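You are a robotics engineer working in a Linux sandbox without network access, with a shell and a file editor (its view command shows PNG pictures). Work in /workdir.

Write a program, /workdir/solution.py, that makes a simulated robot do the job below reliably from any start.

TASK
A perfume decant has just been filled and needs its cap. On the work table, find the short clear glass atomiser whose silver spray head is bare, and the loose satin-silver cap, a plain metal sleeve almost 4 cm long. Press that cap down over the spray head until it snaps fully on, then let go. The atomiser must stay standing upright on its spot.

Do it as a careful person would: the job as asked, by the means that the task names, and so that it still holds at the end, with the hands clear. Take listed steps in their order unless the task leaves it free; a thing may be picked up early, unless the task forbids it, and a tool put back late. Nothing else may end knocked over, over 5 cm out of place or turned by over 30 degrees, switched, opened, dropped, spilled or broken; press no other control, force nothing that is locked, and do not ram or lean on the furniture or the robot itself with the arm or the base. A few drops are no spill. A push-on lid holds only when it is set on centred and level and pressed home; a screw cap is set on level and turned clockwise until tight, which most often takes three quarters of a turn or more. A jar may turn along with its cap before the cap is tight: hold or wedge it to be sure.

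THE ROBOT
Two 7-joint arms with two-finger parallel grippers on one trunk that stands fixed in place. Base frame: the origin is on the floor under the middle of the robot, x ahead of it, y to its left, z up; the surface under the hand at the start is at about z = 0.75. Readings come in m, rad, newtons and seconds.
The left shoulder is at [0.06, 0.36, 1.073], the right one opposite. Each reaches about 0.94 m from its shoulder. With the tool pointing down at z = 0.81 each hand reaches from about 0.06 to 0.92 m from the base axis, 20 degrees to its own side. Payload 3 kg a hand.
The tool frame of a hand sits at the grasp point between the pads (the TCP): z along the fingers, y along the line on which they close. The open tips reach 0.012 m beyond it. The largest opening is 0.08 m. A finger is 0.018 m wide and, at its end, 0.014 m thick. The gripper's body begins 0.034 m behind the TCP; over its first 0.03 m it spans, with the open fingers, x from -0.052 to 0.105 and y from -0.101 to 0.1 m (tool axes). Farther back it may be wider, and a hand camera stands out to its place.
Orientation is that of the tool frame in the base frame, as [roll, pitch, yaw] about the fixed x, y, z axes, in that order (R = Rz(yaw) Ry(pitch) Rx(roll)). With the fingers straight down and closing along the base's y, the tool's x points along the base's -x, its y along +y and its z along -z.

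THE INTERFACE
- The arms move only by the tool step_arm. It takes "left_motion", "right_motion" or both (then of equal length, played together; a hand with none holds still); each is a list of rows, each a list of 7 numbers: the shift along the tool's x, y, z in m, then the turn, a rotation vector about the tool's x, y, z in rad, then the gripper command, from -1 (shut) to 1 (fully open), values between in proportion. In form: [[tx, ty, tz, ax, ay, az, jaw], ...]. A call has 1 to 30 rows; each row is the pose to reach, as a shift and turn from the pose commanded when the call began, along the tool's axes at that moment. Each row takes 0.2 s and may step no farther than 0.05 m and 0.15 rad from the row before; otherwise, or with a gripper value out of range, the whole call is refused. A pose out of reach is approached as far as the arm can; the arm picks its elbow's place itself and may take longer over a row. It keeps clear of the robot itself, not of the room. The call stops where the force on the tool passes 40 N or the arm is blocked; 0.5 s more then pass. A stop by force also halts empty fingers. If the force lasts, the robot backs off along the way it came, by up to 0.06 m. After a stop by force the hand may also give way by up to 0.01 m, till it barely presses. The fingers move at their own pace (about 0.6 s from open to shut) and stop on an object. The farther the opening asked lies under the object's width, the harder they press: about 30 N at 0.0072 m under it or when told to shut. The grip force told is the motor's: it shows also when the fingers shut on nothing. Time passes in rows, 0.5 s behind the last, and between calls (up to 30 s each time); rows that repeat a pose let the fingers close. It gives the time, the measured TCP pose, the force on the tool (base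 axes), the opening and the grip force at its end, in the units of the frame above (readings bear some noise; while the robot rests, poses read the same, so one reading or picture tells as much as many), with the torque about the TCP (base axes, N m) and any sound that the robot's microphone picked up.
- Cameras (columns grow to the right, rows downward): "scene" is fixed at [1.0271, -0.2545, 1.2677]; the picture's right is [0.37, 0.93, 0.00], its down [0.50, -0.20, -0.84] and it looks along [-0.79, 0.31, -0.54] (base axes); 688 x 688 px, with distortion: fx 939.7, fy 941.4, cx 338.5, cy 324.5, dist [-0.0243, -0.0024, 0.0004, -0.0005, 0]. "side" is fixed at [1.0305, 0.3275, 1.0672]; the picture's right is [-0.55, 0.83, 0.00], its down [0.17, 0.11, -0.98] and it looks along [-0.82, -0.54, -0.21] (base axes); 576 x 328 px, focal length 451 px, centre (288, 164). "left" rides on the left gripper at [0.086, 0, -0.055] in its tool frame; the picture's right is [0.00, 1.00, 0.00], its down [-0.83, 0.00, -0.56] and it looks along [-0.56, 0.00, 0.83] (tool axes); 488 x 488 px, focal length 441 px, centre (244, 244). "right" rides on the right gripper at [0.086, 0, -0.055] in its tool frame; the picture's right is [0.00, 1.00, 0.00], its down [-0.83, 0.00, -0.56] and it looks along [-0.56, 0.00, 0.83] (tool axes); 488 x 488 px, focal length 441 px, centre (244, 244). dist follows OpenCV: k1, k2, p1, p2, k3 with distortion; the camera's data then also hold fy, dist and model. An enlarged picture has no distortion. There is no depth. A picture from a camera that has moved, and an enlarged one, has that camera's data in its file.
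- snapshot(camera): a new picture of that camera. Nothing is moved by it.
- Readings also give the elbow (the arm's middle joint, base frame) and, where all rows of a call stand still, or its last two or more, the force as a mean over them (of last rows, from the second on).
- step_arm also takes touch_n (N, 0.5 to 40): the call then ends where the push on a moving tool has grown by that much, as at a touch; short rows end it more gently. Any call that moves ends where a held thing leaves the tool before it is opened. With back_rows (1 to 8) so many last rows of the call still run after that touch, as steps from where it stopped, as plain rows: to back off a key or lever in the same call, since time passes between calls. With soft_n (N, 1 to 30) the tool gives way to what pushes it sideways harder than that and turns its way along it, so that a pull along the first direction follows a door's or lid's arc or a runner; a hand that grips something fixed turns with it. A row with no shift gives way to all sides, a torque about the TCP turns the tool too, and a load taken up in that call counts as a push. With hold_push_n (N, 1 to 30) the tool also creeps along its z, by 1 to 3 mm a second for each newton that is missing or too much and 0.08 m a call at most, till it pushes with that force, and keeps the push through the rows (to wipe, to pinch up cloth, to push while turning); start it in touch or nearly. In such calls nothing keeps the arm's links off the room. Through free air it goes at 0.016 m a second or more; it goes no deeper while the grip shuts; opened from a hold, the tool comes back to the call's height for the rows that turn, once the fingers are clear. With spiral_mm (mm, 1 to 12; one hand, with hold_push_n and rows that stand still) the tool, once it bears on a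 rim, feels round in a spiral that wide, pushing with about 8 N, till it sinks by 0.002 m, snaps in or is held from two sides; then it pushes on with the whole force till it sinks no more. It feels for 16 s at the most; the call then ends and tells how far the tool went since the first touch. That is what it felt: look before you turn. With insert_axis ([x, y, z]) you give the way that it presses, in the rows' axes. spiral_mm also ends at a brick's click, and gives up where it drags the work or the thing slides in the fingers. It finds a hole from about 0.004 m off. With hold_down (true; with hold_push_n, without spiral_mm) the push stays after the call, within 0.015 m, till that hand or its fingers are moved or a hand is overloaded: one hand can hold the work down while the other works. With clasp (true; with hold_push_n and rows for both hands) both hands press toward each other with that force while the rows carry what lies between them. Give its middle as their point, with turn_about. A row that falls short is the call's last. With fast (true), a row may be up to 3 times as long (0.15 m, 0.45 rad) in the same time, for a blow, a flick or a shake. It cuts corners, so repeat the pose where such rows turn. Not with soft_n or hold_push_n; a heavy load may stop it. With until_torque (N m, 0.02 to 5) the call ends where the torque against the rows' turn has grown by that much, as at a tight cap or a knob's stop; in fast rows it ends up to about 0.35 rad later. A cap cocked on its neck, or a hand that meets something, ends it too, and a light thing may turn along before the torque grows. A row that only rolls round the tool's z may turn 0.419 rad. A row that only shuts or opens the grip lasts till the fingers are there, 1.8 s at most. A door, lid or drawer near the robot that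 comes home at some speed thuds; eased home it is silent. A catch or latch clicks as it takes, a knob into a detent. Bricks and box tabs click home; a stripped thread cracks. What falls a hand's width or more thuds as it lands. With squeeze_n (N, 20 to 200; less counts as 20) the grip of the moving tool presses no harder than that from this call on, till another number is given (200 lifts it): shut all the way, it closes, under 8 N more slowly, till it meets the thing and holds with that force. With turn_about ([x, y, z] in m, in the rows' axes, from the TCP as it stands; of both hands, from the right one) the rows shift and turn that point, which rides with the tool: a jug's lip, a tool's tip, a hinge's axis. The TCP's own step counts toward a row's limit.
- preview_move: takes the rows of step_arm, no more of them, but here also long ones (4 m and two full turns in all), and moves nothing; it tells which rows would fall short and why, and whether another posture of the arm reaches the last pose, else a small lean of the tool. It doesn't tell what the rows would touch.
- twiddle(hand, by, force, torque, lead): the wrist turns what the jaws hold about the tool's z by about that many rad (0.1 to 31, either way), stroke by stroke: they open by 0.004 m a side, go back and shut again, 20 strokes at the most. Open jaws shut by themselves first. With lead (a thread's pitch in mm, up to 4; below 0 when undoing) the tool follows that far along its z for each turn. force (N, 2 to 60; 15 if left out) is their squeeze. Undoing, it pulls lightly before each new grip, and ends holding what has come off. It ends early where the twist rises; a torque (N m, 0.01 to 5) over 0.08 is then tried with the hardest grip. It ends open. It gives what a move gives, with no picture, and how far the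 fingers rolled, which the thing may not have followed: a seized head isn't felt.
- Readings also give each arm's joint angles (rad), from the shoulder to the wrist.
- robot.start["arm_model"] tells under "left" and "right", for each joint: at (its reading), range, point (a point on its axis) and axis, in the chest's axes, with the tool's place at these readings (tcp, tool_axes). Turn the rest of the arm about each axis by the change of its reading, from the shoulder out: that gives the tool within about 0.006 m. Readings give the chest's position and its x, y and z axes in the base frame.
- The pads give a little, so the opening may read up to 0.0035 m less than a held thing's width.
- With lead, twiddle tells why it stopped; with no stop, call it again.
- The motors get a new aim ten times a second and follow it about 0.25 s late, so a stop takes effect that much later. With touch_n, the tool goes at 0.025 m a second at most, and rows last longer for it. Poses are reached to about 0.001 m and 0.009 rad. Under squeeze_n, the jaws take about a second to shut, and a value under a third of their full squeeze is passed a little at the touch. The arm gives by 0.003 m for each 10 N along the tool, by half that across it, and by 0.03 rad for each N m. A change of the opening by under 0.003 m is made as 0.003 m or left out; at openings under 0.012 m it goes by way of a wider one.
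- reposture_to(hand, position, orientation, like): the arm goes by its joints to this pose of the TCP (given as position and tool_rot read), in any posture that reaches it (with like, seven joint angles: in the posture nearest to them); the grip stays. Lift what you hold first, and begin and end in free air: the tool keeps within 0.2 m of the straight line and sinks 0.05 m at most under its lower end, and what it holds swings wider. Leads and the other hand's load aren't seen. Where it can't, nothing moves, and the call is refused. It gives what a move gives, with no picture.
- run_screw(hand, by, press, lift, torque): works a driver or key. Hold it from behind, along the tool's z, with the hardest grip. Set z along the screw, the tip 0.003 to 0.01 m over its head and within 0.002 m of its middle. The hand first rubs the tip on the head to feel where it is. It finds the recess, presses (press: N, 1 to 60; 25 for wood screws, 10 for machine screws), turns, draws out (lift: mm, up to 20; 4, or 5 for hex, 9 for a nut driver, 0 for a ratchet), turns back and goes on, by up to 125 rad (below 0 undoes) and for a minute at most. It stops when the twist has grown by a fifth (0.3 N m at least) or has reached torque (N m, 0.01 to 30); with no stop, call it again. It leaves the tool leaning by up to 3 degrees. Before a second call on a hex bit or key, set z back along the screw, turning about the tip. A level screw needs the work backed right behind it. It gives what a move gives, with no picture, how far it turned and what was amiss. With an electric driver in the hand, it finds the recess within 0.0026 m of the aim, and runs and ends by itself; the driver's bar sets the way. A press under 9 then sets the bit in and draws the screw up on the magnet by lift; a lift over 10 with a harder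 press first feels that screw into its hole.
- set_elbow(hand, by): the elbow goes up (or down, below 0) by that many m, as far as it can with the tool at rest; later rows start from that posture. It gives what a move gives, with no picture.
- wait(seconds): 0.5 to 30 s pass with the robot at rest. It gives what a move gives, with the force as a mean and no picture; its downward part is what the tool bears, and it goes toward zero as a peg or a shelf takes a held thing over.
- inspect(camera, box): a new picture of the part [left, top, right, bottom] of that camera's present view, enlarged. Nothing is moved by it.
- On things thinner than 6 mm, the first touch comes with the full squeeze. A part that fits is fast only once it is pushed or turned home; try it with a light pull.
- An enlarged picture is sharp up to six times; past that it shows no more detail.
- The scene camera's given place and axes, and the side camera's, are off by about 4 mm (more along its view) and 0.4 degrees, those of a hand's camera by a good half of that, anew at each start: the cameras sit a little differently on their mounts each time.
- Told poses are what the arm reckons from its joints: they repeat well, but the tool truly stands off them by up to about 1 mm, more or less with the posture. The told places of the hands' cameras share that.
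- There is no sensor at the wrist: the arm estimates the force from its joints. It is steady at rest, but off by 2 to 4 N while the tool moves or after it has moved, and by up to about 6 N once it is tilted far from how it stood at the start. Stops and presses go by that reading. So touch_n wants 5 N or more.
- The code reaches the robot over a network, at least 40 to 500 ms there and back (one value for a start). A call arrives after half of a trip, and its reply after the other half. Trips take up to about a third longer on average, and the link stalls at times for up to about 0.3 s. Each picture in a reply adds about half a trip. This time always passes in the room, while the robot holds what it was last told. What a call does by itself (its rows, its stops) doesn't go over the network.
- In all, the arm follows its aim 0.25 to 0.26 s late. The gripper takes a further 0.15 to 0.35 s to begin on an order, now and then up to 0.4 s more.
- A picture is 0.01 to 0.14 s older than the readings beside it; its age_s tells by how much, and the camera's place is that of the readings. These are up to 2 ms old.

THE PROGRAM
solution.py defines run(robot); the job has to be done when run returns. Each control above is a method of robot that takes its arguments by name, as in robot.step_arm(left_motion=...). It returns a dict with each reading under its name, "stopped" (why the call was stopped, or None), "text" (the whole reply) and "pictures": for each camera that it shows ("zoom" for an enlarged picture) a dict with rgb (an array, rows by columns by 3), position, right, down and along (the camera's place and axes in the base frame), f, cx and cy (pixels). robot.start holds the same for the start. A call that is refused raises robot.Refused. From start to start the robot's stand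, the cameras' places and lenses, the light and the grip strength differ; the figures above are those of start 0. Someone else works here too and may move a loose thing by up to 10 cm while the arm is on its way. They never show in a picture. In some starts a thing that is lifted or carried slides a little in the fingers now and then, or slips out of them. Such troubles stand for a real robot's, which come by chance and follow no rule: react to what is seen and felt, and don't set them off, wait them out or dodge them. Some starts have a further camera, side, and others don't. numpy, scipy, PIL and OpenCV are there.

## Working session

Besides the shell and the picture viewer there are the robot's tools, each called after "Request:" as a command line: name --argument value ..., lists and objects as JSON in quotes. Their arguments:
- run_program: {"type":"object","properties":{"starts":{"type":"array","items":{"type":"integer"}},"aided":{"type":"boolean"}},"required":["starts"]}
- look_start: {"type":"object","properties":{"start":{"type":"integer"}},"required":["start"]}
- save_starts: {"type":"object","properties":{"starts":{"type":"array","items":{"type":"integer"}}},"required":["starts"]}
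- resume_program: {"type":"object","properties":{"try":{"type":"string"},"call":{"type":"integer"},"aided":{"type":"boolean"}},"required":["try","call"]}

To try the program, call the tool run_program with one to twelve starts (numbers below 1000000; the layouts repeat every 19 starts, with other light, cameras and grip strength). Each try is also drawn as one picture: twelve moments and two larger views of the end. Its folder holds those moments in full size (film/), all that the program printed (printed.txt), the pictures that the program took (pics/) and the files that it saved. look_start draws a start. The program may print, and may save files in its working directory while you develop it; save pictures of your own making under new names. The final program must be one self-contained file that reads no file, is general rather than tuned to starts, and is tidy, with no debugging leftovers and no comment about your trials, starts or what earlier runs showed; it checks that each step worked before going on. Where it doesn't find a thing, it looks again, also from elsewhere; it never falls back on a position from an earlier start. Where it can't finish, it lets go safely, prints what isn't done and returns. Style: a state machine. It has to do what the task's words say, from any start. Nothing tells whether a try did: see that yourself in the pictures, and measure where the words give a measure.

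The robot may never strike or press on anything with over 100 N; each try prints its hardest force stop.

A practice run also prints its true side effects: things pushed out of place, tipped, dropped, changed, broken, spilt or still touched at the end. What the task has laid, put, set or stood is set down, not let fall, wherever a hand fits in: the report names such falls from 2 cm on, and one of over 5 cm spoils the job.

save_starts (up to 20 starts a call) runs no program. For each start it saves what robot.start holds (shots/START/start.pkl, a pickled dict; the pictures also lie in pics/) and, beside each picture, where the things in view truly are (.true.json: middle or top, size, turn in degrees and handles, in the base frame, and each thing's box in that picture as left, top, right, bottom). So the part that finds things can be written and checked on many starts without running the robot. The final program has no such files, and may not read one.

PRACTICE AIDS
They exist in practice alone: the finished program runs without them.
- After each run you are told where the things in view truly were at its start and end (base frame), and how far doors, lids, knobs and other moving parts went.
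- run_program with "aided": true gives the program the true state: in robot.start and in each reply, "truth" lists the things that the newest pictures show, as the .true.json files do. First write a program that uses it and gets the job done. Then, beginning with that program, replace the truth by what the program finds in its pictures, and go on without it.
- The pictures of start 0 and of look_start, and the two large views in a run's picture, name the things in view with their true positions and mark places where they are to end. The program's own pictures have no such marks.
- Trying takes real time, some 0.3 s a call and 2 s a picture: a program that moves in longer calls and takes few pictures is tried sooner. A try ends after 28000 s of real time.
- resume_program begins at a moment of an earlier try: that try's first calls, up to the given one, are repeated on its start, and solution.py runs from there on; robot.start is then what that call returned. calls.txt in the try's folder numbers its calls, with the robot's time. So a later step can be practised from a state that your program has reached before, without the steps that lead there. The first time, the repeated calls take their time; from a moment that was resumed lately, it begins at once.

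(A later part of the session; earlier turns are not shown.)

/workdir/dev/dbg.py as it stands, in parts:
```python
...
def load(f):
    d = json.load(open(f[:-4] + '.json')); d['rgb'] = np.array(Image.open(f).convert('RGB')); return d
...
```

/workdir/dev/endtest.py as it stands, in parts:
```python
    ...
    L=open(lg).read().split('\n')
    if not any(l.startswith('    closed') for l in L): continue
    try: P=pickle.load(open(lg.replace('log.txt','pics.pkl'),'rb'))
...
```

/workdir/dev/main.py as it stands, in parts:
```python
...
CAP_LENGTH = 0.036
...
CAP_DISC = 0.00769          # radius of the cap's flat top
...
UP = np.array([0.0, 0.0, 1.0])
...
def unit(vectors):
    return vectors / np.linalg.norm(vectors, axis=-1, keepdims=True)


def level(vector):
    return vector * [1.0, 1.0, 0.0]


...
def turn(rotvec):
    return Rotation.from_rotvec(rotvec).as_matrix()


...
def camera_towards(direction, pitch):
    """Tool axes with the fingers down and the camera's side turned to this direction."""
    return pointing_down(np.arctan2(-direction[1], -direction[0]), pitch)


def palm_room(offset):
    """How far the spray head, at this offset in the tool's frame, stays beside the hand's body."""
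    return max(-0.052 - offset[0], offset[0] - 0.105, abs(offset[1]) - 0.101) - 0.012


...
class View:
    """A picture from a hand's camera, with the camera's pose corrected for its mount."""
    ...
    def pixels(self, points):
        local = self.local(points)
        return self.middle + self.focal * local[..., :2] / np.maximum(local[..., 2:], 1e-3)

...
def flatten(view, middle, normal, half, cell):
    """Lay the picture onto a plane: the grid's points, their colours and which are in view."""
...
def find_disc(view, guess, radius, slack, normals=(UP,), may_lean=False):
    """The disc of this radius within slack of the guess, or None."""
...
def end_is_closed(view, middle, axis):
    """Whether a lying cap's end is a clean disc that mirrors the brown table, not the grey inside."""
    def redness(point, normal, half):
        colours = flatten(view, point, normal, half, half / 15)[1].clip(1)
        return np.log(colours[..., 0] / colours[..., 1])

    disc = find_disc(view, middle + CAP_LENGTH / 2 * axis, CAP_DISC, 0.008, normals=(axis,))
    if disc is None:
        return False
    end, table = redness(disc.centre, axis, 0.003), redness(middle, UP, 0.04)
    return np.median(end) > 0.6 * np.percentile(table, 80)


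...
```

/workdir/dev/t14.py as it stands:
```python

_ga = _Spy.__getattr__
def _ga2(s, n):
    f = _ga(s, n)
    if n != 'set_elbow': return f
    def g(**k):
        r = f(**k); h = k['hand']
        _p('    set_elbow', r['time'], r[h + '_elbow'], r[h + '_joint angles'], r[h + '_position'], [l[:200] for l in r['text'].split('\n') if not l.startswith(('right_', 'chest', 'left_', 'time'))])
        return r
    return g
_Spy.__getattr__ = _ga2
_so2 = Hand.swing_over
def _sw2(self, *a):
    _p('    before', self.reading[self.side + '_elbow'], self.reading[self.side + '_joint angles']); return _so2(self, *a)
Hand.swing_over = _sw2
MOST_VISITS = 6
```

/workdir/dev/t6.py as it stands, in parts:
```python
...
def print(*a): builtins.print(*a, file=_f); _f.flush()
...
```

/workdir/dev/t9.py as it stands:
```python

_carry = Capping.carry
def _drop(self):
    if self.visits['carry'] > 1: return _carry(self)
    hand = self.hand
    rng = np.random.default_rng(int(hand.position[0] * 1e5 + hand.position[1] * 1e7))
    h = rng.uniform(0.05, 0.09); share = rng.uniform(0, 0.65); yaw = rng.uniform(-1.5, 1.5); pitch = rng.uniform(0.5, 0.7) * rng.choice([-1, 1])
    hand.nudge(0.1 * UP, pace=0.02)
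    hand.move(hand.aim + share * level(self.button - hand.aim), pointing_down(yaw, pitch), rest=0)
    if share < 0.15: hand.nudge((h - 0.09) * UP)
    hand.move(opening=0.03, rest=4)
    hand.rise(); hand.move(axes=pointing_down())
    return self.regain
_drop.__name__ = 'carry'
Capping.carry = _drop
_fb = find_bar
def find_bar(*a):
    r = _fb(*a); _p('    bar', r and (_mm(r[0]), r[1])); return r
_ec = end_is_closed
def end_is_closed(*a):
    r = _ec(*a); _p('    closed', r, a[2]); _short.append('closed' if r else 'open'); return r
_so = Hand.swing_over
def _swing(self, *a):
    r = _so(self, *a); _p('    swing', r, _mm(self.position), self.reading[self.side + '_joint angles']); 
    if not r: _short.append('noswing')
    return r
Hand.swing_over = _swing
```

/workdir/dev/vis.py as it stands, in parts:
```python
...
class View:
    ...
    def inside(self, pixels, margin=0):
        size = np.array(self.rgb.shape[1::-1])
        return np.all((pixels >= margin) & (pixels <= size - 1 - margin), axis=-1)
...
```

```bash
cd /workdir && python3 - <<'EOF'
s=open('dev/endtest.py').read()
s=s.replace("if not any(l.startswith('    closed') for l in L): continue","if not any(l.startswith('    closed') for l in L) and '035' not in lg: continue")
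open('dev/endtest.py','w').write(s)
EOF
cat > dev/endtest2.py <<'EOF'
import sys,glob,re,pickle,numpy as np,cv2
sys.path.insert(0,'dev'); import main as M
from PIL import Image
num=lambda t:np.array([float(x) for x in re.findall(r'-?\d+\.?\d*(?:e[-+]?\d+)?',t)])
rows=[]
for lg in sorted(glob.glob('runs/0[23]*/log.txt')):
    L=open(lg).read().split('\n')
    if sum(l.startswith('== size_up') for l in L)==0: continue
    try: P=pickle.load(open(lg.replace('log.txt','pics.pkl'),'rb'))
    except Exception: continue
    mounts={'l':np.zeros(6),'r':np.zeros(6)}; n=0; st=''; used=set()
    for l in L:
        m=re.match(r'  [\d.]+ ([lr]) p\[(.*?)\]',l)
        if m: side=m[1]; tcp=num(m[2])/1e3
        if l.startswith('    mount'): mounts[side]=num(l)[:6]/1e3
        if l.startswith('== pick_up') and st.startswith('== size_up'):
            n+=1
            if n>3: break
            best=None
            for i,p in enumerate(P):
                al=np.array(p['along'])
                if abs(al[2]+0.55)>0.05 or p['f']<600: continue
                ax=-M.unit(M.level(al)); A=M.camera_towards(ax,M.LYING_PITCH)
                e=np.linalg.norm(np.array(p['position'])-tcp-A@[0.086,0,-0.055])
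                if e<0.006 and i not in used and (best is None or e<best[0]-0.001): best=(e,i,ax,tcp+A@[0,0,0.15])
            if best:
                _,i,ax,mid=best; used.add(i); v=M.View(P[i],mounts[side]); g=mid+0.018*ax
                d=M.find_disc(v,g,M.CAP_DISC,0.008,normals=(ax,))
                def red(pt,nm,h):
                    c=M.flatten(v,pt,nm,h,h/15)[1].clip(1); return np.log(c[...,0]/c[...,1])
                r=np.median(red(d.centre if d else g,ax,0.003))/np.percentile(red(mid,M.UP,0.04),80)
                c=M.flatten(v,d.centre if d else g,ax,0.004,0.0003)[1].clip(1).mean(-1)
                rough=np.log(np.percentile(c,90)/np.percentile(c,10))
                u=v.pixels(g).astype(int)
                t=np.array(Image.fromarray(np.array(P[i]['rgb'],np.uint8)).crop((u[0]-80,u[1]-80,u[0]+80,u[1]+80)).resize((110,110)))
                cv2.putText(t,'%s%.2f %.2f'%('D' if d else '-',r,rough),(1,12),0,0.42,(255,255,0),1); rows.append((r,t))
        if l.startswith('=='): st=l
tiles=[t for r,t in sorted(rows,key=lambda x:x[0])]; print(len(tiles))
while len(tiles)%13: tiles.append(np.zeros_like(tiles[0]))
Image.fromarray(np.vstack([np.hstack(tiles[i:i+13]) for i in range(0,len(tiles),13)])).save('dev/fp.png')
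EOF
python3 dev/endtest2.py
```

```text
46
```

View /workdir/dev/fp.png

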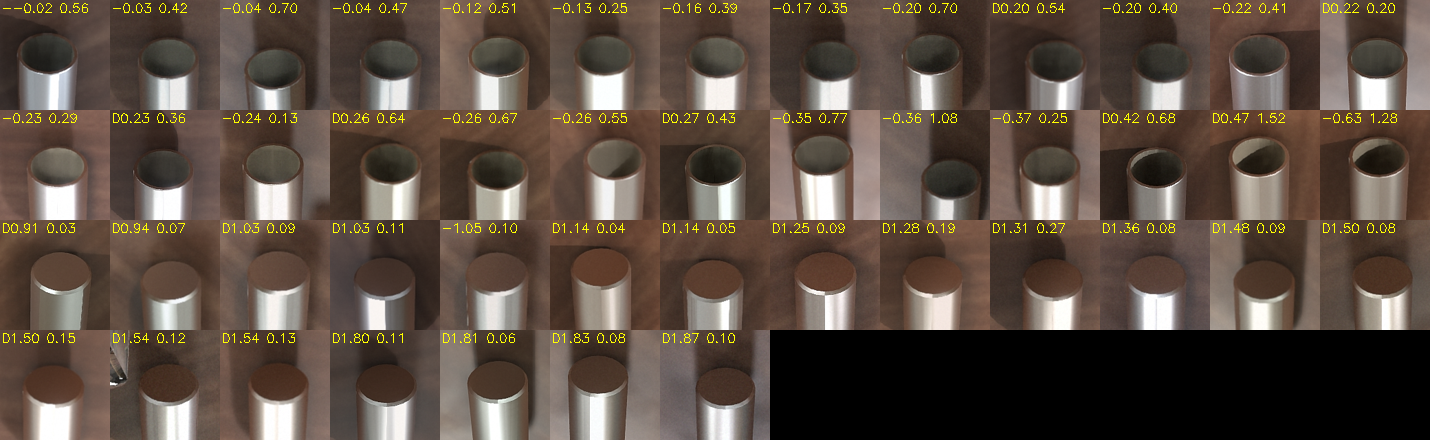

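```bash
cd /workdir && python3 - <<'EOF'
p='dev/main.py'; s=open(p).read()
def rep(a,b,n=1):
    global s
    assert s.count(a)==n,(s.count(a),a)
    s=s.replace(a,b)
rep('''    """Whether a lying cap's end is a clean disc that mirrors the brown table, not the grey inside."""
''','''    """Whether a lying cap's end mirrors the brown table, as its top does, or shows the grey inside."""
''')
rep('''    disc = find_disc(view, middle + CAP_LENGTH / 2 * axis, CAP_DISC, 0.008, normals=(axis,))
    if disc is None:
        return False
    end, table = redness(disc.centre, axis, 0.003), redness(middle, UP, 0.04)
    return np.median(end) > 0.6 * np.percentile(table, 80)
''','''    guess = middle + CAP_LENGTH / 2 * axis
    disc = find_disc(view, guess, CAP_DISC, 0.008, normals=(axis,))
    end, table = redness(disc.centre if disc else guess, axis, 0.003), redness(middle, UP, 0.04)
    return np.median(end) > 0.77 * np.percentile(table, 80)
''')
open(p,'w').write(s)
EOF
sed -n '/def pick_up/,/def stand_up/p' dev/main.py
```

```text
    def pick_up(self):
        """Take the fallen cap by its closed end or, with no room for that, just to move it."""
        hand = self.hand
        middle, axis = self.fallen
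        away = unit(level(middle - self.button))
        ways = [(middle, turn(angle * UP) @ away, self.tip_over if axis[2] else self.lay_down)
                for angle in (0.0, 0.4, -0.4, 0.8, -0.8, 1.2, -1.2)]
        if not axis[2]:
            ways.insert(0, (middle + 0.013 * axis, axis, self.stand_up))
        hand.move(opening=0.06, rest=0)
        for spot, side, following in ways:
            spot, axes = level(spot) + LYING_Z * UP, camera_towards(side, LYING_PITCH)
            if (palm_room((self.button - spot) @ axes) > 0 and hand.swing_over(spot, axes, SAFE_Z)
                    and self.touch_down(spot, axes)):
                break
        else:
            raise Unfinished("the fallen cap lies where the hand can't take it")
        self.taken = spot, axes
        hand.move(hand.position + 0.001 * UP)
        hand.move(opening=0.0, rest=0)
        hand.nudge(-0.12 * axes[:, 2], pace=0.02)
        return following if hand.grips else self.withdraw

    def stand_up(self):
```

```bash
cd /workdir && python3 - <<'EOF'
p='dev/main.py'; s=open(p).read()
def rep(a,b,n=1):
    global s
    assert s.count(a)==n,(s.count(a),a)
    s=s.replace(a,b)
rep('''        """Take the fallen cap by its closed end or, with no room for that, just to move it."""
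        hand = self.hand
        middle, axis = self.fallen
        away = unit(level(middle - self.button))
        ways = [(middle, turn(angle * UP) @ away, self.tip_over if axis[2] else self.lay_down)
                for angle in (0.0, 0.4, -0.4, 0.8, -0.8, 1.2, -1.2)]
        if not axis[2]:
''','''        """Take the fallen cap by its closed end or, with no room for that, just to move it.

        Other things may stand behind the atomiser, so there the hand leans towards the robot.
        """
        hand = self.hand
        middle, axis = self.fallen
        ways = [(middle, turn(angle * UP) @ [-1.0, 0.0, 0.0], self.tip_over if axis[2] else self.lay_down)
                for angle in sorted(0.4 * np.arange(-7, 8), key=abs)]
        if not axis[2] and middle[0] < self.button[0] + 0.02:
''')
rep('''stays beside the hand's body."""
    return max(-0.052 - offset[0], offset[0] - 0.105, abs(offset[1]) - 0.101) - 0.012
''','''stays beside hand and camera."""
    return max(-0.052 - offset[0], offset[0] - 0.135, abs(offset[1]) - 0.101) - 0.012
''')
open(p,'w').write(s)
EOF
sed -i 's/^MOST_VISITS = 6/MOST_VISITS = 9/' dev/t14.py; cat dev/main.py dev/wrap.py dev/t9.py dev/t14.py > solution.py
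```

```text
(no output)
```

Request:
run_program --starts '[50,48,53,54,56,57]' --aided true

```text
start 50: the program ran to its end; ended at 1025 s after 725 calls; force stops 0; side effects: none; picture: runs/036_start50/film.png
truly, at the start (base frame, m): spray pump middle [0.52, -0.09, 0.787], turned 90.0 degrees; test tube middle [0.753, 0.167, 0.832], turned 90.0 degrees; test tube middle [0.752, 0.142, 0.832], turned 90.0 degrees; square sample cap middle [0.782, 0.165, 0.838], turned 98.0 degrees; square sample cap middle [0.781, 0.14, 0.842], turned 86.0 degrees; toner cap middle [0.751, -0.264, 0.918], turned 178.0 degrees; test tube middle [0.75, 0.117, 0.832], turned 90.0 degrees; test tube middle [0.748, 0.092, 0.832], turned 90.0 degrees; slim glass vial middle [0.78, 0.346, 0.819], turned 88.0 degrees; test tube middle [0.746, 0.067, 0.832], turned 90.0 degrees; slim glass vial middle [0.781, 0.365, 0.819], turned 88.0 degrees; red-capped sample vial middle [0.782, 0.165, 0.796], turned 98.0 degrees; wide sample cap middle [0.777, 0.09, 0.82], turned 90.0 degrees; yellow-capped sample vial middle [0.781, 0.14, 0.798], turned 86.0 degrees; slim glass vial middle [0.783, 0.384, 0.819], turned 88.0 degrees; test tube rack middle [0.763, 0.104, 0.786], turned 86.0 degrees
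truly, at the end (base frame, m): spray pump middle [0.52, -0.09, 0.787], turned 90.0 degrees; long satin overcap middle [0.411, 0.017, 0.768], turned -135.0 degrees; short silver-capped atomiser button middle [0.52, -0.09, 0.817], slid to -0.0 (shut 0.0, open 0.003); short silver-capped perfume atomiser middle [0.52, -0.09, 0.777], turned 90.0 degrees; lettered box lid middle [0.622, -0.504, 0.778], turned 91.0 degrees; test tube middle [0.746, 0.067, 0.832], turned 90.0 degrees; test tube middle [0.748, 0.092, 0.832], turned 90.0 degrees; test tube middle [0.75, 0.117, 0.832], turned 90.0 degrees; flacon cap middle [0.733, -0.071, 0.764], turned 84.0 degrees; flat gift box middle [0.622, -0.504, 0.77], turned 91.0 degrees; test tube middle [0.752, 0.142, 0.832], turned 90.0 degrees; wide sample cap middle [0.777, 0.09, 0.82], turned 90.0 degrees; test tube middle [0.753, 0.167, 0.832], turned 90.0 degrees; dropper cap middle [0.797, 0.0, 0.806], turned 125.0 degrees; test tube rack middle [0.763, 0.104, 0.786], turned 86.0 degrees; square sample cap middle [0.781, 0.14, 0.842], turned 86.0 degrees
truly, parts that move: short silver-capped atomiser button slides from 0 (shut) to 3 (open) mm: -0 at the start, -0 to -0 on the way, -0 at the end
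Not done: the cap is not known to be snapped on, as the step 'survey' keeps failing.
survey calibrate grip regain survey seek_fallen_cap size_up open pick_up noswing | lay_down | withdraw survey seek_fallen_cap size_up none open pick_up noswing | lay_down | withdraw survey seek_fallen_cap size_up closed pick_up | stand_up SLIP noswing withdraw survey seek_fallen_cap size_up none open pick_up noswing | lay_down | withdraw survey seek_fallen_cap size_up none open pick_up noswing | lay_down | withdraw survey seek_fallen_cap size_up closed pick_up | stand_up heard: thud SLIP noswing withdraw survey seek_fallen_cap size_up closed pick_up | SLIP withdraw survey seek_fallen_cap size_up closed pick_up | stand_up | withdraw give_up

start 48: the program ran to its end; ended at 358 s after 285 calls; force stops 0; side effects: none; picture: runs/036_start48/film.png
truly, at the start (base frame, m): spray pump middle [0.52, -0.09, 0.787], turned 90.0 degrees; long satin overcap middle [0.52, 0.05, 0.768], turned 90.0 degrees; short silver-capped atomiser button middle [0.52, -0.09, 0.817], slid to -0.0 (shut 0.0, open 0.003); test tube middle [0.75, 0.117, 0.832], turned 90.0 degrees; test tube middle [0.752, 0.142, 0.832], turned 90.0 degrees; test tube middle [0.748, 0.092, 0.832], turned 90.0 degrees; test tube middle [0.753, 0.167, 0.832], turned 90.0 degrees; test tube middle [0.746, 0.067, 0.832], turned 90.0 degrees; short silver-capped perfume atomiser middle [0.52, -0.09, 0.777], turned 90.0 degrees; toner cap middle [0.751, -0.264, 0.918], turned 178.0 degrees; square sample cap middle [0.781, 0.14, 0.842], turned 86.0 degrees; square sample cap middle [0.782, 0.165, 0.838], turned 98.0 degrees; wide sample cap middle [0.777, 0.09, 0.82], turned 90.0 degrees; test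 tube rack middle [0.763, 0.104, 0.786], turned 86.0 degrees; yellow-capped sample vial middle [0.781, 0.14, 0.798], turned 86.0 degrees; toner bottle middle [0.751, -0.264, 0.835], turned 178.0 degrees
truly, at the end (base frame, m): spray pump middle [0.52, -0.089, 0.787], turned 90.0 degrees; long satin overcap middle [0.52, -0.089, 0.816], turned -58.0 degrees; short silver-capped atomiser button middle [0.52, -0.089, 0.817], slid to -0.0 (shut 0.0, open 0.003); short silver-capped perfume atomiser middle [0.52, -0.089, 0.777], turned 90.0 degrees; toner cap middle [0.751, -0.264, 0.918], turned 178.0 degrees; flacon cap middle [0.733, -0.071, 0.764], turned 84.0 degrees; flacon cap middle [0.729, -0.179, 0.764], turned 93.0 degrees; test tube middle [0.746, 0.067, 0.832], turned 90.0 degrees; test tube middle [0.748, 0.092, 0.832], turned 90.0 degrees; toner bottle middle [0.751, -0.264, 0.835], turned 178.0 degrees; dropper cap middle [0.797, 0.0, 0.806], turned 125.0 degrees; large storage basket middle [0.626, 0.482, 0.83], turned 89.0 degrees; test tube middle [0.75, 0.117, 0.832], turned 90.0 degrees; sample cap middle [0.783, -0.239, 0.815], turned 90.0 degrees; black perfume flacon middle [0.786, -0.077, 0.764], turned 84.0 degrees; wide sample cap middle [0.777, 0.09, 0.82], turned 90.0 degrees
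truly, parts that move: short silver-capped atomiser button slides from 0 (shut) to 3 (open) mm: -0 at the start, -0 to -0 on the way, -0 at the end
The cap is snapped on and the atomiser stands upright.
survey calibrate grip heard: thud regain survey seek_fallen_cap size_up closed pick_up | lay_down | withdraw survey seek_fallen_cap size_up closed pick_up | stand_up | withdraw survey grip carry align lower | press heard: snap check finish

start 53: the program ran to its end; ended at 355 s after 256 calls; force stops 0; side effects: none; picture: runs/036_start53/film.png
truly, at the start (base frame, m): spray pump middle [0.57, -0.09, 0.787], turned 90.0 degrees; short silver-capped atomiser button middle [0.57, -0.09, 0.817], slid to -0.0 (shut 0.0, open 0.003); test tube middle [0.802, 0.142, 0.832], turned 90.0 degrees; test tube middle [0.8, 0.117, 0.832], turned 90.0 degrees; short silver-capped perfume atomiser middle [0.57, -0.09, 0.777], turned 90.0 degrees; test tube middle [0.803, 0.167, 0.832], turned 90.0 degrees; long satin overcap middle [0.57, 0.05, 0.768], turned 90.0 degrees; test tube middle [0.798, 0.092, 0.832], turned 90.0 degrees; test tube middle [0.796, 0.067, 0.832], turned 90.0 degrees; square sample cap middle [0.832, 0.165, 0.838], turned 98.0 degrees; wide sample cap middle [0.827, 0.09, 0.82], turned 90.0 degrees; test tube rack middle [0.813, 0.104, 0.786], turned 86.0 degrees; red-capped sample vial middle [0.832, 0.165, 0.796], turned 98.0 degrees; gold-capped sample vial middle [0.827, 0.09, 0.787], turned 90.0 degrees; toner cap middle [0.801, -0.264, 0.918], turned 178.0 degrees; dropper cap middle [0.847, 0.0, 0.806], turned 125.0 degrees
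truly, at the end (base frame, m): spray pump middle [0.569, -0.09, 0.787], turned 90.0 degrees; long satin overcap middle [0.569, -0.09, 0.816], turned -28.0 degrees; short silver-capped atomiser button middle [0.569, -0.09, 0.817], slid to -0.0 (shut 0.0, open 0.003); short silver-capped perfume atomiser middle [0.569, -0.09, 0.777], turned 90.0 degrees; toner cap middle [0.801, -0.264, 0.918], turned 178.0 degrees; flacon cap middle [0.783, -0.071, 0.764], turned 84.0 degrees; flacon cap middle [0.779, -0.179, 0.764], turned 93.0 degrees; test tube middle [0.796, 0.067, 0.832], turned 90.0 degrees; test tube middle [0.798, 0.092, 0.832], turned 90.0 degrees; toner bottle middle [0.801, -0.264, 0.835], turned 178.0 degrees; dropper cap middle [0.847, 0.0, 0.806], turned 125.0 degrees; sample cap middle [0.833, -0.239, 0.815], turned 90.0 degrees; test tube middle [0.8, 0.117, 0.832], turned 90.0 degrees; black perfume flacon middle [0.836, -0.077, 0.764], turned 84.0 degrees; wide sample cap middle [0.827, 0.09, 0.82], turned 90.0 degrees; green perfume flacon middle [0.831, -0.176, 0.764], turned 93.0 degrees
truly, parts that move: short silver-capped atomiser button slides from 0 (shut) to 3 (open) mm: -0 at the start, -0 to -0 on the way, -0 at the end
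The cap is snapped on and the atomiser stands upright.
survey calibrate grip regain survey seek_fallen_cap pick_up | tip_over SLIP withdraw survey seek_fallen_cap size_up closed pick_up | stand_up | withdraw survey grip carry align lower | press heard: snap check finish

start 54: the program ran to its end; ended at 616 s after 455 calls; force stops 0; side effects: none; picture: runs/036_start54/film.png
truly, at the start (base frame, m): spray pump middle [0.57, -0.09, 0.787], turned 90.0 degrees; short silver-capped atomiser button middle [0.57, -0.09, 0.817], slid to -0.0 (shut 0.0, open 0.003); short silver-capped perfume atomiser middle [0.57, -0.09, 0.777], turned 90.0 degrees; test tube middle [0.802, 0.142, 0.832], turned 90.0 degrees; test tube middle [0.8, 0.117, 0.832], turned 90.0 degrees; test tube middle [0.803, 0.167, 0.832], turned 90.0 degrees; test tube middle [0.798, 0.092, 0.832], turned 90.0 degrees; test tube middle [0.796, 0.067, 0.832], turned 90.0 degrees; square sample cap middle [0.831, 0.14, 0.842], turned 86.0 degrees; square sample cap middle [0.832, 0.165, 0.838], turned 98.0 degrees; toner cap middle [0.801, -0.264, 0.918], turned 178.0 degrees; long satin overcap middle [0.57, 0.05, 0.768], turned 90.0 degrees; wide sample cap middle [0.827, 0.09, 0.82], turned 90.0 degrees; yellow-capped sample vial middle [0.831, 0.14, 0.798], turned 86.0 degrees; red-capped sample vial middle [0.832, 0.165, 0.796], turned 98.0 degrees; test tube rack middle [0.813, 0.104, 0.786], turned 86.0 degrees
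truly, at the end (base frame, m): spray pump middle [0.57, -0.09, 0.787], turned 91.0 degrees; long satin overcap middle [0.57, -0.09, 0.816], turned -177.0 degrees; short silver-capped atomiser button middle [0.57, -0.09, 0.817], slid to -0.0 (shut 0.0, open 0.003); short silver-capped perfume atomiser middle [0.57, -0.09, 0.777], turned 91.0 degrees; toner cap middle [0.801, -0.264, 0.918], turned 178.0 degrees; flacon cap middle [0.783, -0.071, 0.764], turned 84.0 degrees; flacon cap middle [0.779, -0.179, 0.764], turned 93.0 degrees; test tube middle [0.796, 0.067, 0.832], turned 90.0 degrees; test tube middle [0.798, 0.092, 0.832], turned 90.0 degrees; toner bottle middle [0.801, -0.264, 0.835], turned 178.0 degrees; dropper cap middle [0.846, -0.001, 0.806], turned 125.0 degrees; sample cap middle [0.833, -0.239, 0.815], turned 90.0 degrees; test tube middle [0.8, 0.117, 0.832], turned 90.0 degrees; black perfume flacon middle [0.836, -0.077, 0.764], turned 84.0 degrees; wide sample cap middle [0.827, 0.09, 0.82], turned 90.0 degrees; green perfume flacon middle [0.831, -0.176, 0.764], turned 93.0 degrees
truly, parts that move: short silver-capped atomiser button slides from 0 (shut) to 3 (open) mm: -0 at the start, -0 to -0 on the way, -0 at the end
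The cap is snapped on and the atomiser stands upright.
survey calibrate grip heard: thud regain survey seek_fallen_cap size_up open pick_up | lay_down | withdraw survey seek_fallen_cap size_up closed pick_up | stand_up SLIP noswing withdraw survey seek_fallen_cap size_up none open pick_up | SLIP withdraw survey seek_fallen_cap size_up none open pick_up | lay_down | withdraw survey seek_fallen_cap size_up none open pick_up | stand_up SLIP noswing withdraw survey grip carry align lower | press heard: snap check finish

start 56: the program ran to its end; ended at 341 s after 249 calls; force stops 0; side effects: none; picture: runs/036_start56/film.png
truly, at the start (base frame, m): spray pump middle [0.57, -0.09, 0.787], turned 90.0 degrees; test tube middle [0.803, 0.167, 0.832], turned 90.0 degrees; test tube middle [0.802, 0.142, 0.832], turned 90.0 degrees; test tube middle [0.8, 0.117, 0.832], turned 90.0 degrees; square sample cap middle [0.832, 0.165, 0.838], turned 98.0 degrees; square sample cap middle [0.831, 0.14, 0.842], turned 86.0 degrees; test tube middle [0.798, 0.092, 0.832], turned 90.0 degrees; test tube middle [0.796, 0.067, 0.832], turned 90.0 degrees; slim glass vial middle [0.83, 0.346, 0.819], turned 88.0 degrees; wide sample cap middle [0.827, 0.09, 0.82], turned 90.0 degrees; red-capped sample vial middle [0.832, 0.165, 0.796], turned 98.0 degrees; long satin overcap middle [0.57, 0.05, 0.768], turned 90.0 degrees; short silver-capped atomiser button middle [0.57, -0.09, 0.817], slid to -0.0 (shut 0.0, open 0.003); yellow-capped sample vial middle [0.831, 0.14, 0.798], turned 86.0 degrees; slim glass vial middle [0.831, 0.364, 0.819], turned 88.0 degrees; large storage basket middle [0.676, 0.482, 0.83], turned 89.0 degrees
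truly, at the end (base frame, m): spray pump middle [0.57, -0.09, 0.787], turned 92.0 degrees; long satin overcap middle [0.57, -0.09, 0.816], turned -145.0 degrees; short silver-capped atomiser button middle [0.57, -0.09, 0.817], slid to -0.0 (shut 0.0, open 0.003); short silver-capped perfume atomiser middle [0.57, -0.09, 0.777], turned 92.0 degrees; toner cap middle [0.801, -0.264, 0.918], turned 178.0 degrees; flacon cap middle [0.783, -0.071, 0.764], turned 84.0 degrees; flacon cap middle [0.779, -0.179, 0.764], turned 93.0 degrees; test tube middle [0.796, 0.067, 0.832], turned 90.0 degrees; toner bottle middle [0.801, -0.264, 0.835], turned 178.0 degrees; test tube middle [0.798, 0.092, 0.832], turned 90.0 degrees; dropper cap middle [0.846, -0.001, 0.806], turned 125.0 degrees; sample cap middle [0.833, -0.239, 0.815], turned 90.0 degrees; test tube middle [0.8, 0.117, 0.832], turned 90.0 degrees; black perfume flacon middle [0.836, -0.077, 0.764], turned 84.0 degrees; wide sample cap middle [0.827, 0.09, 0.82], turned 90.0 degrees; green perfume flacon middle [0.831, -0.176, 0.764], turned 93.0 degrees
truly, parts that move: short silver-capped atomiser button slides from 0 (shut) to 3 (open) mm: -0 at the start, -0 to -0 on the way, -0 at the end
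The cap is snapped on and the atomiser stands upright.
survey calibrate grip heard: thud regain survey seek_fallen_cap size_up closed pick_up noswing noswing | lay_down | withdraw survey seek_fallen_cap size_up open pick_up | stand_up | withdraw survey grip carry align lower | press heard: snap check finish

start 57: the program ran to its end; ended at 142 s after 115 calls; force stops 0; side effects: none; picture: runs/036_start57/film.png
truly, at the start (base frame, m): spray pump middle [0.62, -0.09, 0.787], turned 90.0 degrees; short silver-capped atomiser button middle [0.62, -0.09, 0.817], slid to -0.0 (shut 0.0, open 0.003); short silver-capped perfume atomiser middle [0.62, -0.09, 0.777], turned 90.0 degrees; toner cap middle [0.851, -0.264, 0.918], turned 178.0 degrees; long satin overcap middle [0.62, 0.05, 0.768], turned 90.0 degrees; toner bottle middle [0.851, -0.264, 0.835], turned 178.0 degrees; flacon cap middle [0.829, -0.179, 0.764], turned 93.0 degrees; lettered box lid middle [0.722, -0.504, 0.778], turned 91.0 degrees; test tube middle [0.853, 0.167, 0.832], turned 90.0 degrees; flat gift box middle [0.722, -0.504, 0.77], turned 91.0 degrees; test tube middle [0.852, 0.142, 0.832], turned 90.0 degrees; test tube middle [0.85, 0.117, 0.832], turned 90.0 degrees; sample cap middle [0.883, -0.239, 0.815], turned 90.0 degrees; large storage basket middle [0.726, 0.482, 0.83], turned 89.0 degrees; test tube middle [0.848, 0.092, 0.832], turned 90.0 degrees; sample cap middle [0.892, -0.261, 0.814], turned 90.0 degrees
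truly, at the end (base frame, m): spray pump middle [0.621, -0.09, 0.787], turned 90.0 degrees; long satin overcap middle [0.621, -0.09, 0.816], turned -166.0 degrees; short silver-capped atomiser button middle [0.621, -0.09, 0.817], slid to -0.0 (shut 0.0, open 0.003); short silver-capped perfume atomiser middle [0.621, -0.09, 0.777], turned 90.0 degrees; toner cap middle [0.851, -0.264, 0.918], turned 178.0 degrees; flacon cap middle [0.833, -0.071, 0.764], turned 84.0 degrees; flacon cap middle [0.829, -0.179, 0.764], turned 93.0 degrees; test tube middle [0.846, 0.067, 0.832], turned 90.0 degrees; test tube middle [0.848, 0.092, 0.832], turned 90.0 degrees; toner bottle middle [0.851, -0.264, 0.835], turned 178.0 degrees; dropper cap middle [0.897, 0.0, 0.806], turned 125.0 degrees; sample cap middle [0.883, -0.239, 0.815], turned 90.0 degrees; test tube middle [0.85, 0.117, 0.832], turned 90.0 degrees; black perfume flacon middle [0.886, -0.077, 0.764], turned 84.0 degrees; wide sample cap middle [0.877, 0.09, 0.82], turned 90.0 degrees; green perfume flacon middle [0.881, -0.176, 0.764], turned 93.0 degrees
truly, parts that move: short silver-capped atomiser button slides from 0 (shut) to 3 (open) mm: -0 at the start, -0 to -0 on the way, -0 at the end
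The cap is snapped on and the atomiser stands upright.
survey calibrate grip heard: thud regain survey grip carry align lower | press heard: snap check finish
```

```bash
cd /workdir && for s in 50 54; do echo "--- $s"; grep -v -e before -e disc runs/036_start$s/log.txt | grep -B7 'left the tool\|held thing' | cut -c1-150 | head -27; done; grep -B3 'swing False' runs/036_start50/log.txt | cut -c1-150 | head -5
```

```text
--- 50
  419.7 l p[ 380.3 -207.   766.5] e[-1.  0.  0.] F[2.0, 1.6, 1.6] w0.0601 g0.1 
  421.0 l p[ 380.2 -207.   766.4] e[-1.1  0.  -0.1] F[1.8, 1.6, 1.4] w0.016 g26.2 
  423.0 l p[ 346.3 -173.8  877.1] e[-1.96  0.16  0.07] F[2.1, 0.4, 0.4] w0.016 g26.5 
== stand_up left
  423.9 l p[ 346.3 -173.8  879.1] e[-1.96  0.16 -0.9 ] F[2.1, 2.2, 1.7] w0.016 g26.1 
  426.4 l p[407.8  16.4 880.4] e[-1.17 -0.2   0.4 ] F[-1.5, 1.1, 0.6] w0.016 g26.1 
    set_elbow 427.4 [0.1819, 0.2979, 1.3701] [0.082, 0.201, 0.675, 2.436, -0.241, 0.553, -0.611] [0.4078, 0.0165, 0.8804] ['left hand out of reach, ap
  430.0 l p[407.9  16.1 880.7] e[0. 0. 0.] F[2.0, 1.3, 1.4] w0.0 g18.2 ['stopped in row 10 (left hand): the held thing left the tool; the commanded po
--
  771.0 l p[ 390.2 -208.5  772.2] e[ 0.01  0.45 -0.3 ] F[2.6, 1.2, 1.8] w0.0596 g0.0 
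  775.9 l p[ 389.9 -208.7  764.3] e[-0.29  0.25  0.  ] F[1.1, 2.2, 3.0] w0.0596 g0.1 ['stopped in row 22 (left hand): the force on the tool changed by
  777.0 l p[ 390.1 -208.7  765.4] e[0.2 0.  0.1] F[1.6, 1.0, 1.8] w0.0596 g0.0 
  778.5 l p[ 390.2 -208.7  765.3] e[0.3 0.  0. ] F[1.5, 1.1, 2.2] w0.016 g25.8 
  780.6 l p[ 357.3 -174.9  876. ] e[0.44 0.76 0.17] F[2.7, 1.9, 0.4] w0.016 g26.2 
== stand_up left
  781.5 l p[ 357.3 -174.8  879.5] e[ 0.44  0.86 -0.5 ] F[1.7, 2.7, 1.7] w0.016 g25.9 
  782.7 l p[ 375.8 -106.5  879.5] e[0. 0. 0.] F[0.8, -0.2, 2.0] w0.0 g20.2 ['heard: thud', 'stopped in row 3 (left hand): the held thing left the tool
--
  865.4 l p[ 399.2 -170.2  970.6] e[-0.47 -0.13  0.6 ] F[2.5, 1.7, 1.2] w0.0601 g0.1 
    swing True [ 399.2 -170.2  970.6] [-1.365, -0.326, 2.382, 2.166, 0.51, 0.375, -0.335]
  870.2 l p[ 373.4 -131.1  883.4] e[-0.3   0.12  0.37] F[2.4, 1.3, 2.3] w0.0601 g0.0 
  875.9 l p[ 399.5 -170.1  772.9] e[-0.17 -0.03  0.4 ] F[0.9, 2.5, 2.8] w0.0601 g0.0 
  881.3 l p[ 399.5 -169.8  764.2] e[-0.17  0.27  0.  ] F[2.1, 1.5, 3.0] w0.0601 g0.0 ['stopped in row 23 (left hand): the force on the tool changed by
  882.4 l p[ 399.6 -170.1  765.1] e[ 0.1 -0.3 -0.1] F[2.9, 1.3, 2.0] w0.0601 g0.0 
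  883.7 l p[ 399.6 -170.1  765.1] e[ 0.1 -0.3 -0.1] F[2.9, 1.4, 1.7] w0.016 g26.2 
  885.4 l p[ 377.3 -136.8  858.3] e[0. 0. 0.] F[2.6, 1.6, 2.5] w0.0 g20.0 ['stopped in row 6 (left hand): the held thing left the tool; the commanded 
--- 54
  233.7 r p[ 430.  -233.6  765.7] e[-0.2 -0.9 -0.2] F[1.9, 0.2, -0.6] w0.06 g0.1 
  235.6 r p[ 430.1 -233.6  765.7] e[-0.1 -0.9 -0.2] F[1.9, 0.2, -0.5] w0.016 g32.0 
  237.6 r p[ 411.7 -276.4  876.5] e[-0.62 -0.53  0.07] F[2.0, 0.9, 0.8] w0.016 g32.1 
== stand_up right
  238.4 r p[ 412.1 -276.   879.5] e[-0.22 -0.13 -0.5 ] F[1.9, 1.3, 0.4] w0.016 g32.0 
  240.0 r p[ 434.  -159.7  879.2] e[-0.71 -0.3  -0.8 ] F[1.0, 1.1, 0.7] w0.016 g32.1 
    set_elbow 240.9 [0.1352, -0.319, 1.388] [0.827, 0.009, -0.335, 2.651, 0.003, 0.482, -0.785] [0.4342, -0.1598, 0.8792] ['right hand out of reach, a
  243.1 r p[ 434.8 -160.4  879.8] e[0. 0. 0.] F[1.9, 2.2, -1.3] w0.0 g22.3 ['stopped in row 9 (right hand): the held thing left the tool; the commande
--
  302.3 r p[ 459.4 -116.8  970.3] e[0.67 0.12 0.3 ] F[0.5, 0.9, -0.7] w0.06 g0.0 
    swing True [ 459.4 -116.8  970.3] [0.38, -0.182, 0.162, 2.67, -0.529, 0.346, 1.018]
  307.1 r p[ 411.9 -117.4  883.2] e[-0.1  -0.48  0.17] F[0.1, 0.5, 0.9] w0.06 g0.0 
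  312.7 r p[ 458.8 -116.1  772.5] e[0.07 0.82 0.  ] F[2.1, 1.5, 0.5] w0.06 g0.1 
  316.9 r p[ 458.6 -117.   764.8] e[-0.13 -0.08  0.  ] F[0.1, 2.2, 1.4] w0.06 g0.1 ['stopped in row 18 (right hand): the force on the tool changed by 
  317.9 r p[ 458.5 -117.1  765.8] e[-0.1 -0.1  0. ] F[0.3, 2.6, -0.9] w0.06 g0.1 
  319.1 r p[ 458.5 -117.   765.8] e[-0.1  0.   0. ] F[0.3, 2.5, -0.9] w0.0376 g32.6 
  320.9 r p[ 416.4 -117.3  866.9] e[0. 0. 0.] F[0.9, 0.8, 0.7] w0.0 g17.5 ['stopped in row 6 (right hand): the held thing left the tool; the commanded
--
  530.0 r p[ 458.7 -234.1  766. ] e[-0.7  0.4  0. ] F[2.8, -0.2, 2.0] w0.06 g0.1 
  531.5 r p[ 458.6 -234.1  765.8] e[-0.8  0.4 -0.2] F[2.7, 0.1, 1.8] w0.016 g31.8 
  533.5 r p[ 494.  -265.7  876.4] e[-0.53 -0.39 -0.13] F[3.6, -0.1, -0.2] w0.016 g32.2 
== stand_up right
  534.3 r p[ 493.9 -265.6  879.6] e[-0.63 -0.29 -0.4 ] F[3.3, 0.9, -0.5] w0.016 g32.2 
  537.3 r p[ 434.2 -159.3  879.9] e[-0.71  0.16 -0.1 ] F[1.2, 1.0, 0.1] w0.016 g32.1 
    set_elbow 538.2 [0.1339, -0.3178, 1.3882] [0.963, 0.01, -0.471, 2.648, 0.017, 0.489, -0.798] [0.4342, -0.1593, 0.8799] ['right hand out of reach, 
  540.8 r p[ 435.  -160.3  879.9] e[0. 0. 0.] F[1.1, 0.6, -0.1] w0.0 g25.5 ['stopped in row 11 (right hand): the held thing left the tool; the command
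== pick_up left
  127.8 l p[489.1 198.9 896.8] e[ 0.23 -0.37  0.14] F[0.9, 0.4, 0.5] w0.0601 g0.1 
    before [0.1449, 0.3318, 1.3871] [0.054, 0.024, 0.284, 2.597, 0.857, 0.45, -1.806]
    swing False [489.1 198.9 896.8] [0.054, 0.024, 0.284, 2.597, 0.857, 0.45, -1.806]
--
```

```bash
cd /workdir && cp dev/main.py solution.py && cp dev/main.py dev/main_v7.py && python3 -c "import solution" && awk 'length>106{print FNR": "length}' solution.py; grep -n -i -e 'start [0-9]' -e 'trial' -e 'debug' -e 'truth' -e 'open(' solution.py; sed -n '/def end_is_closed/,/def fit_mount/p' solution.py; wc -l solution.py
```

```text
455: 108
def end_is_closed(view, middle, axis):
    """Whether a lying cap's end mirrors the brown table, as its top does, or shows the grey inside."""
    def redness(point, normal, half):
        colours = flatten(view, point, normal, half, half / 15)[1].clip(1)
        return np.log(colours[..., 0] / colours[..., 1])

    guess = middle + CAP_LENGTH / 2 * axis
    disc = find_disc(view, guess, CAP_DISC, 0.008, normals=(axis,))
    end, table = redness(disc.centre if disc else guess, axis, 0.003), redness(middle, UP, 0.04)
    return np.median(end) > 0.77 * np.percentile(table, 80)


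def is_hollow(disc):
    """Whether a cap stands upside down, showing a bright rim round its dark inside."""
    def brightness(radius):
        return np.median(disc.view.sample(outline(disc.view, disc.centre, UP, radius)[None]))

    return brightness(0.6 * disc.radius) < 0.7 * brightness(1.05 * disc.radius)


def fit_mount(discs):
945 solution.py
```

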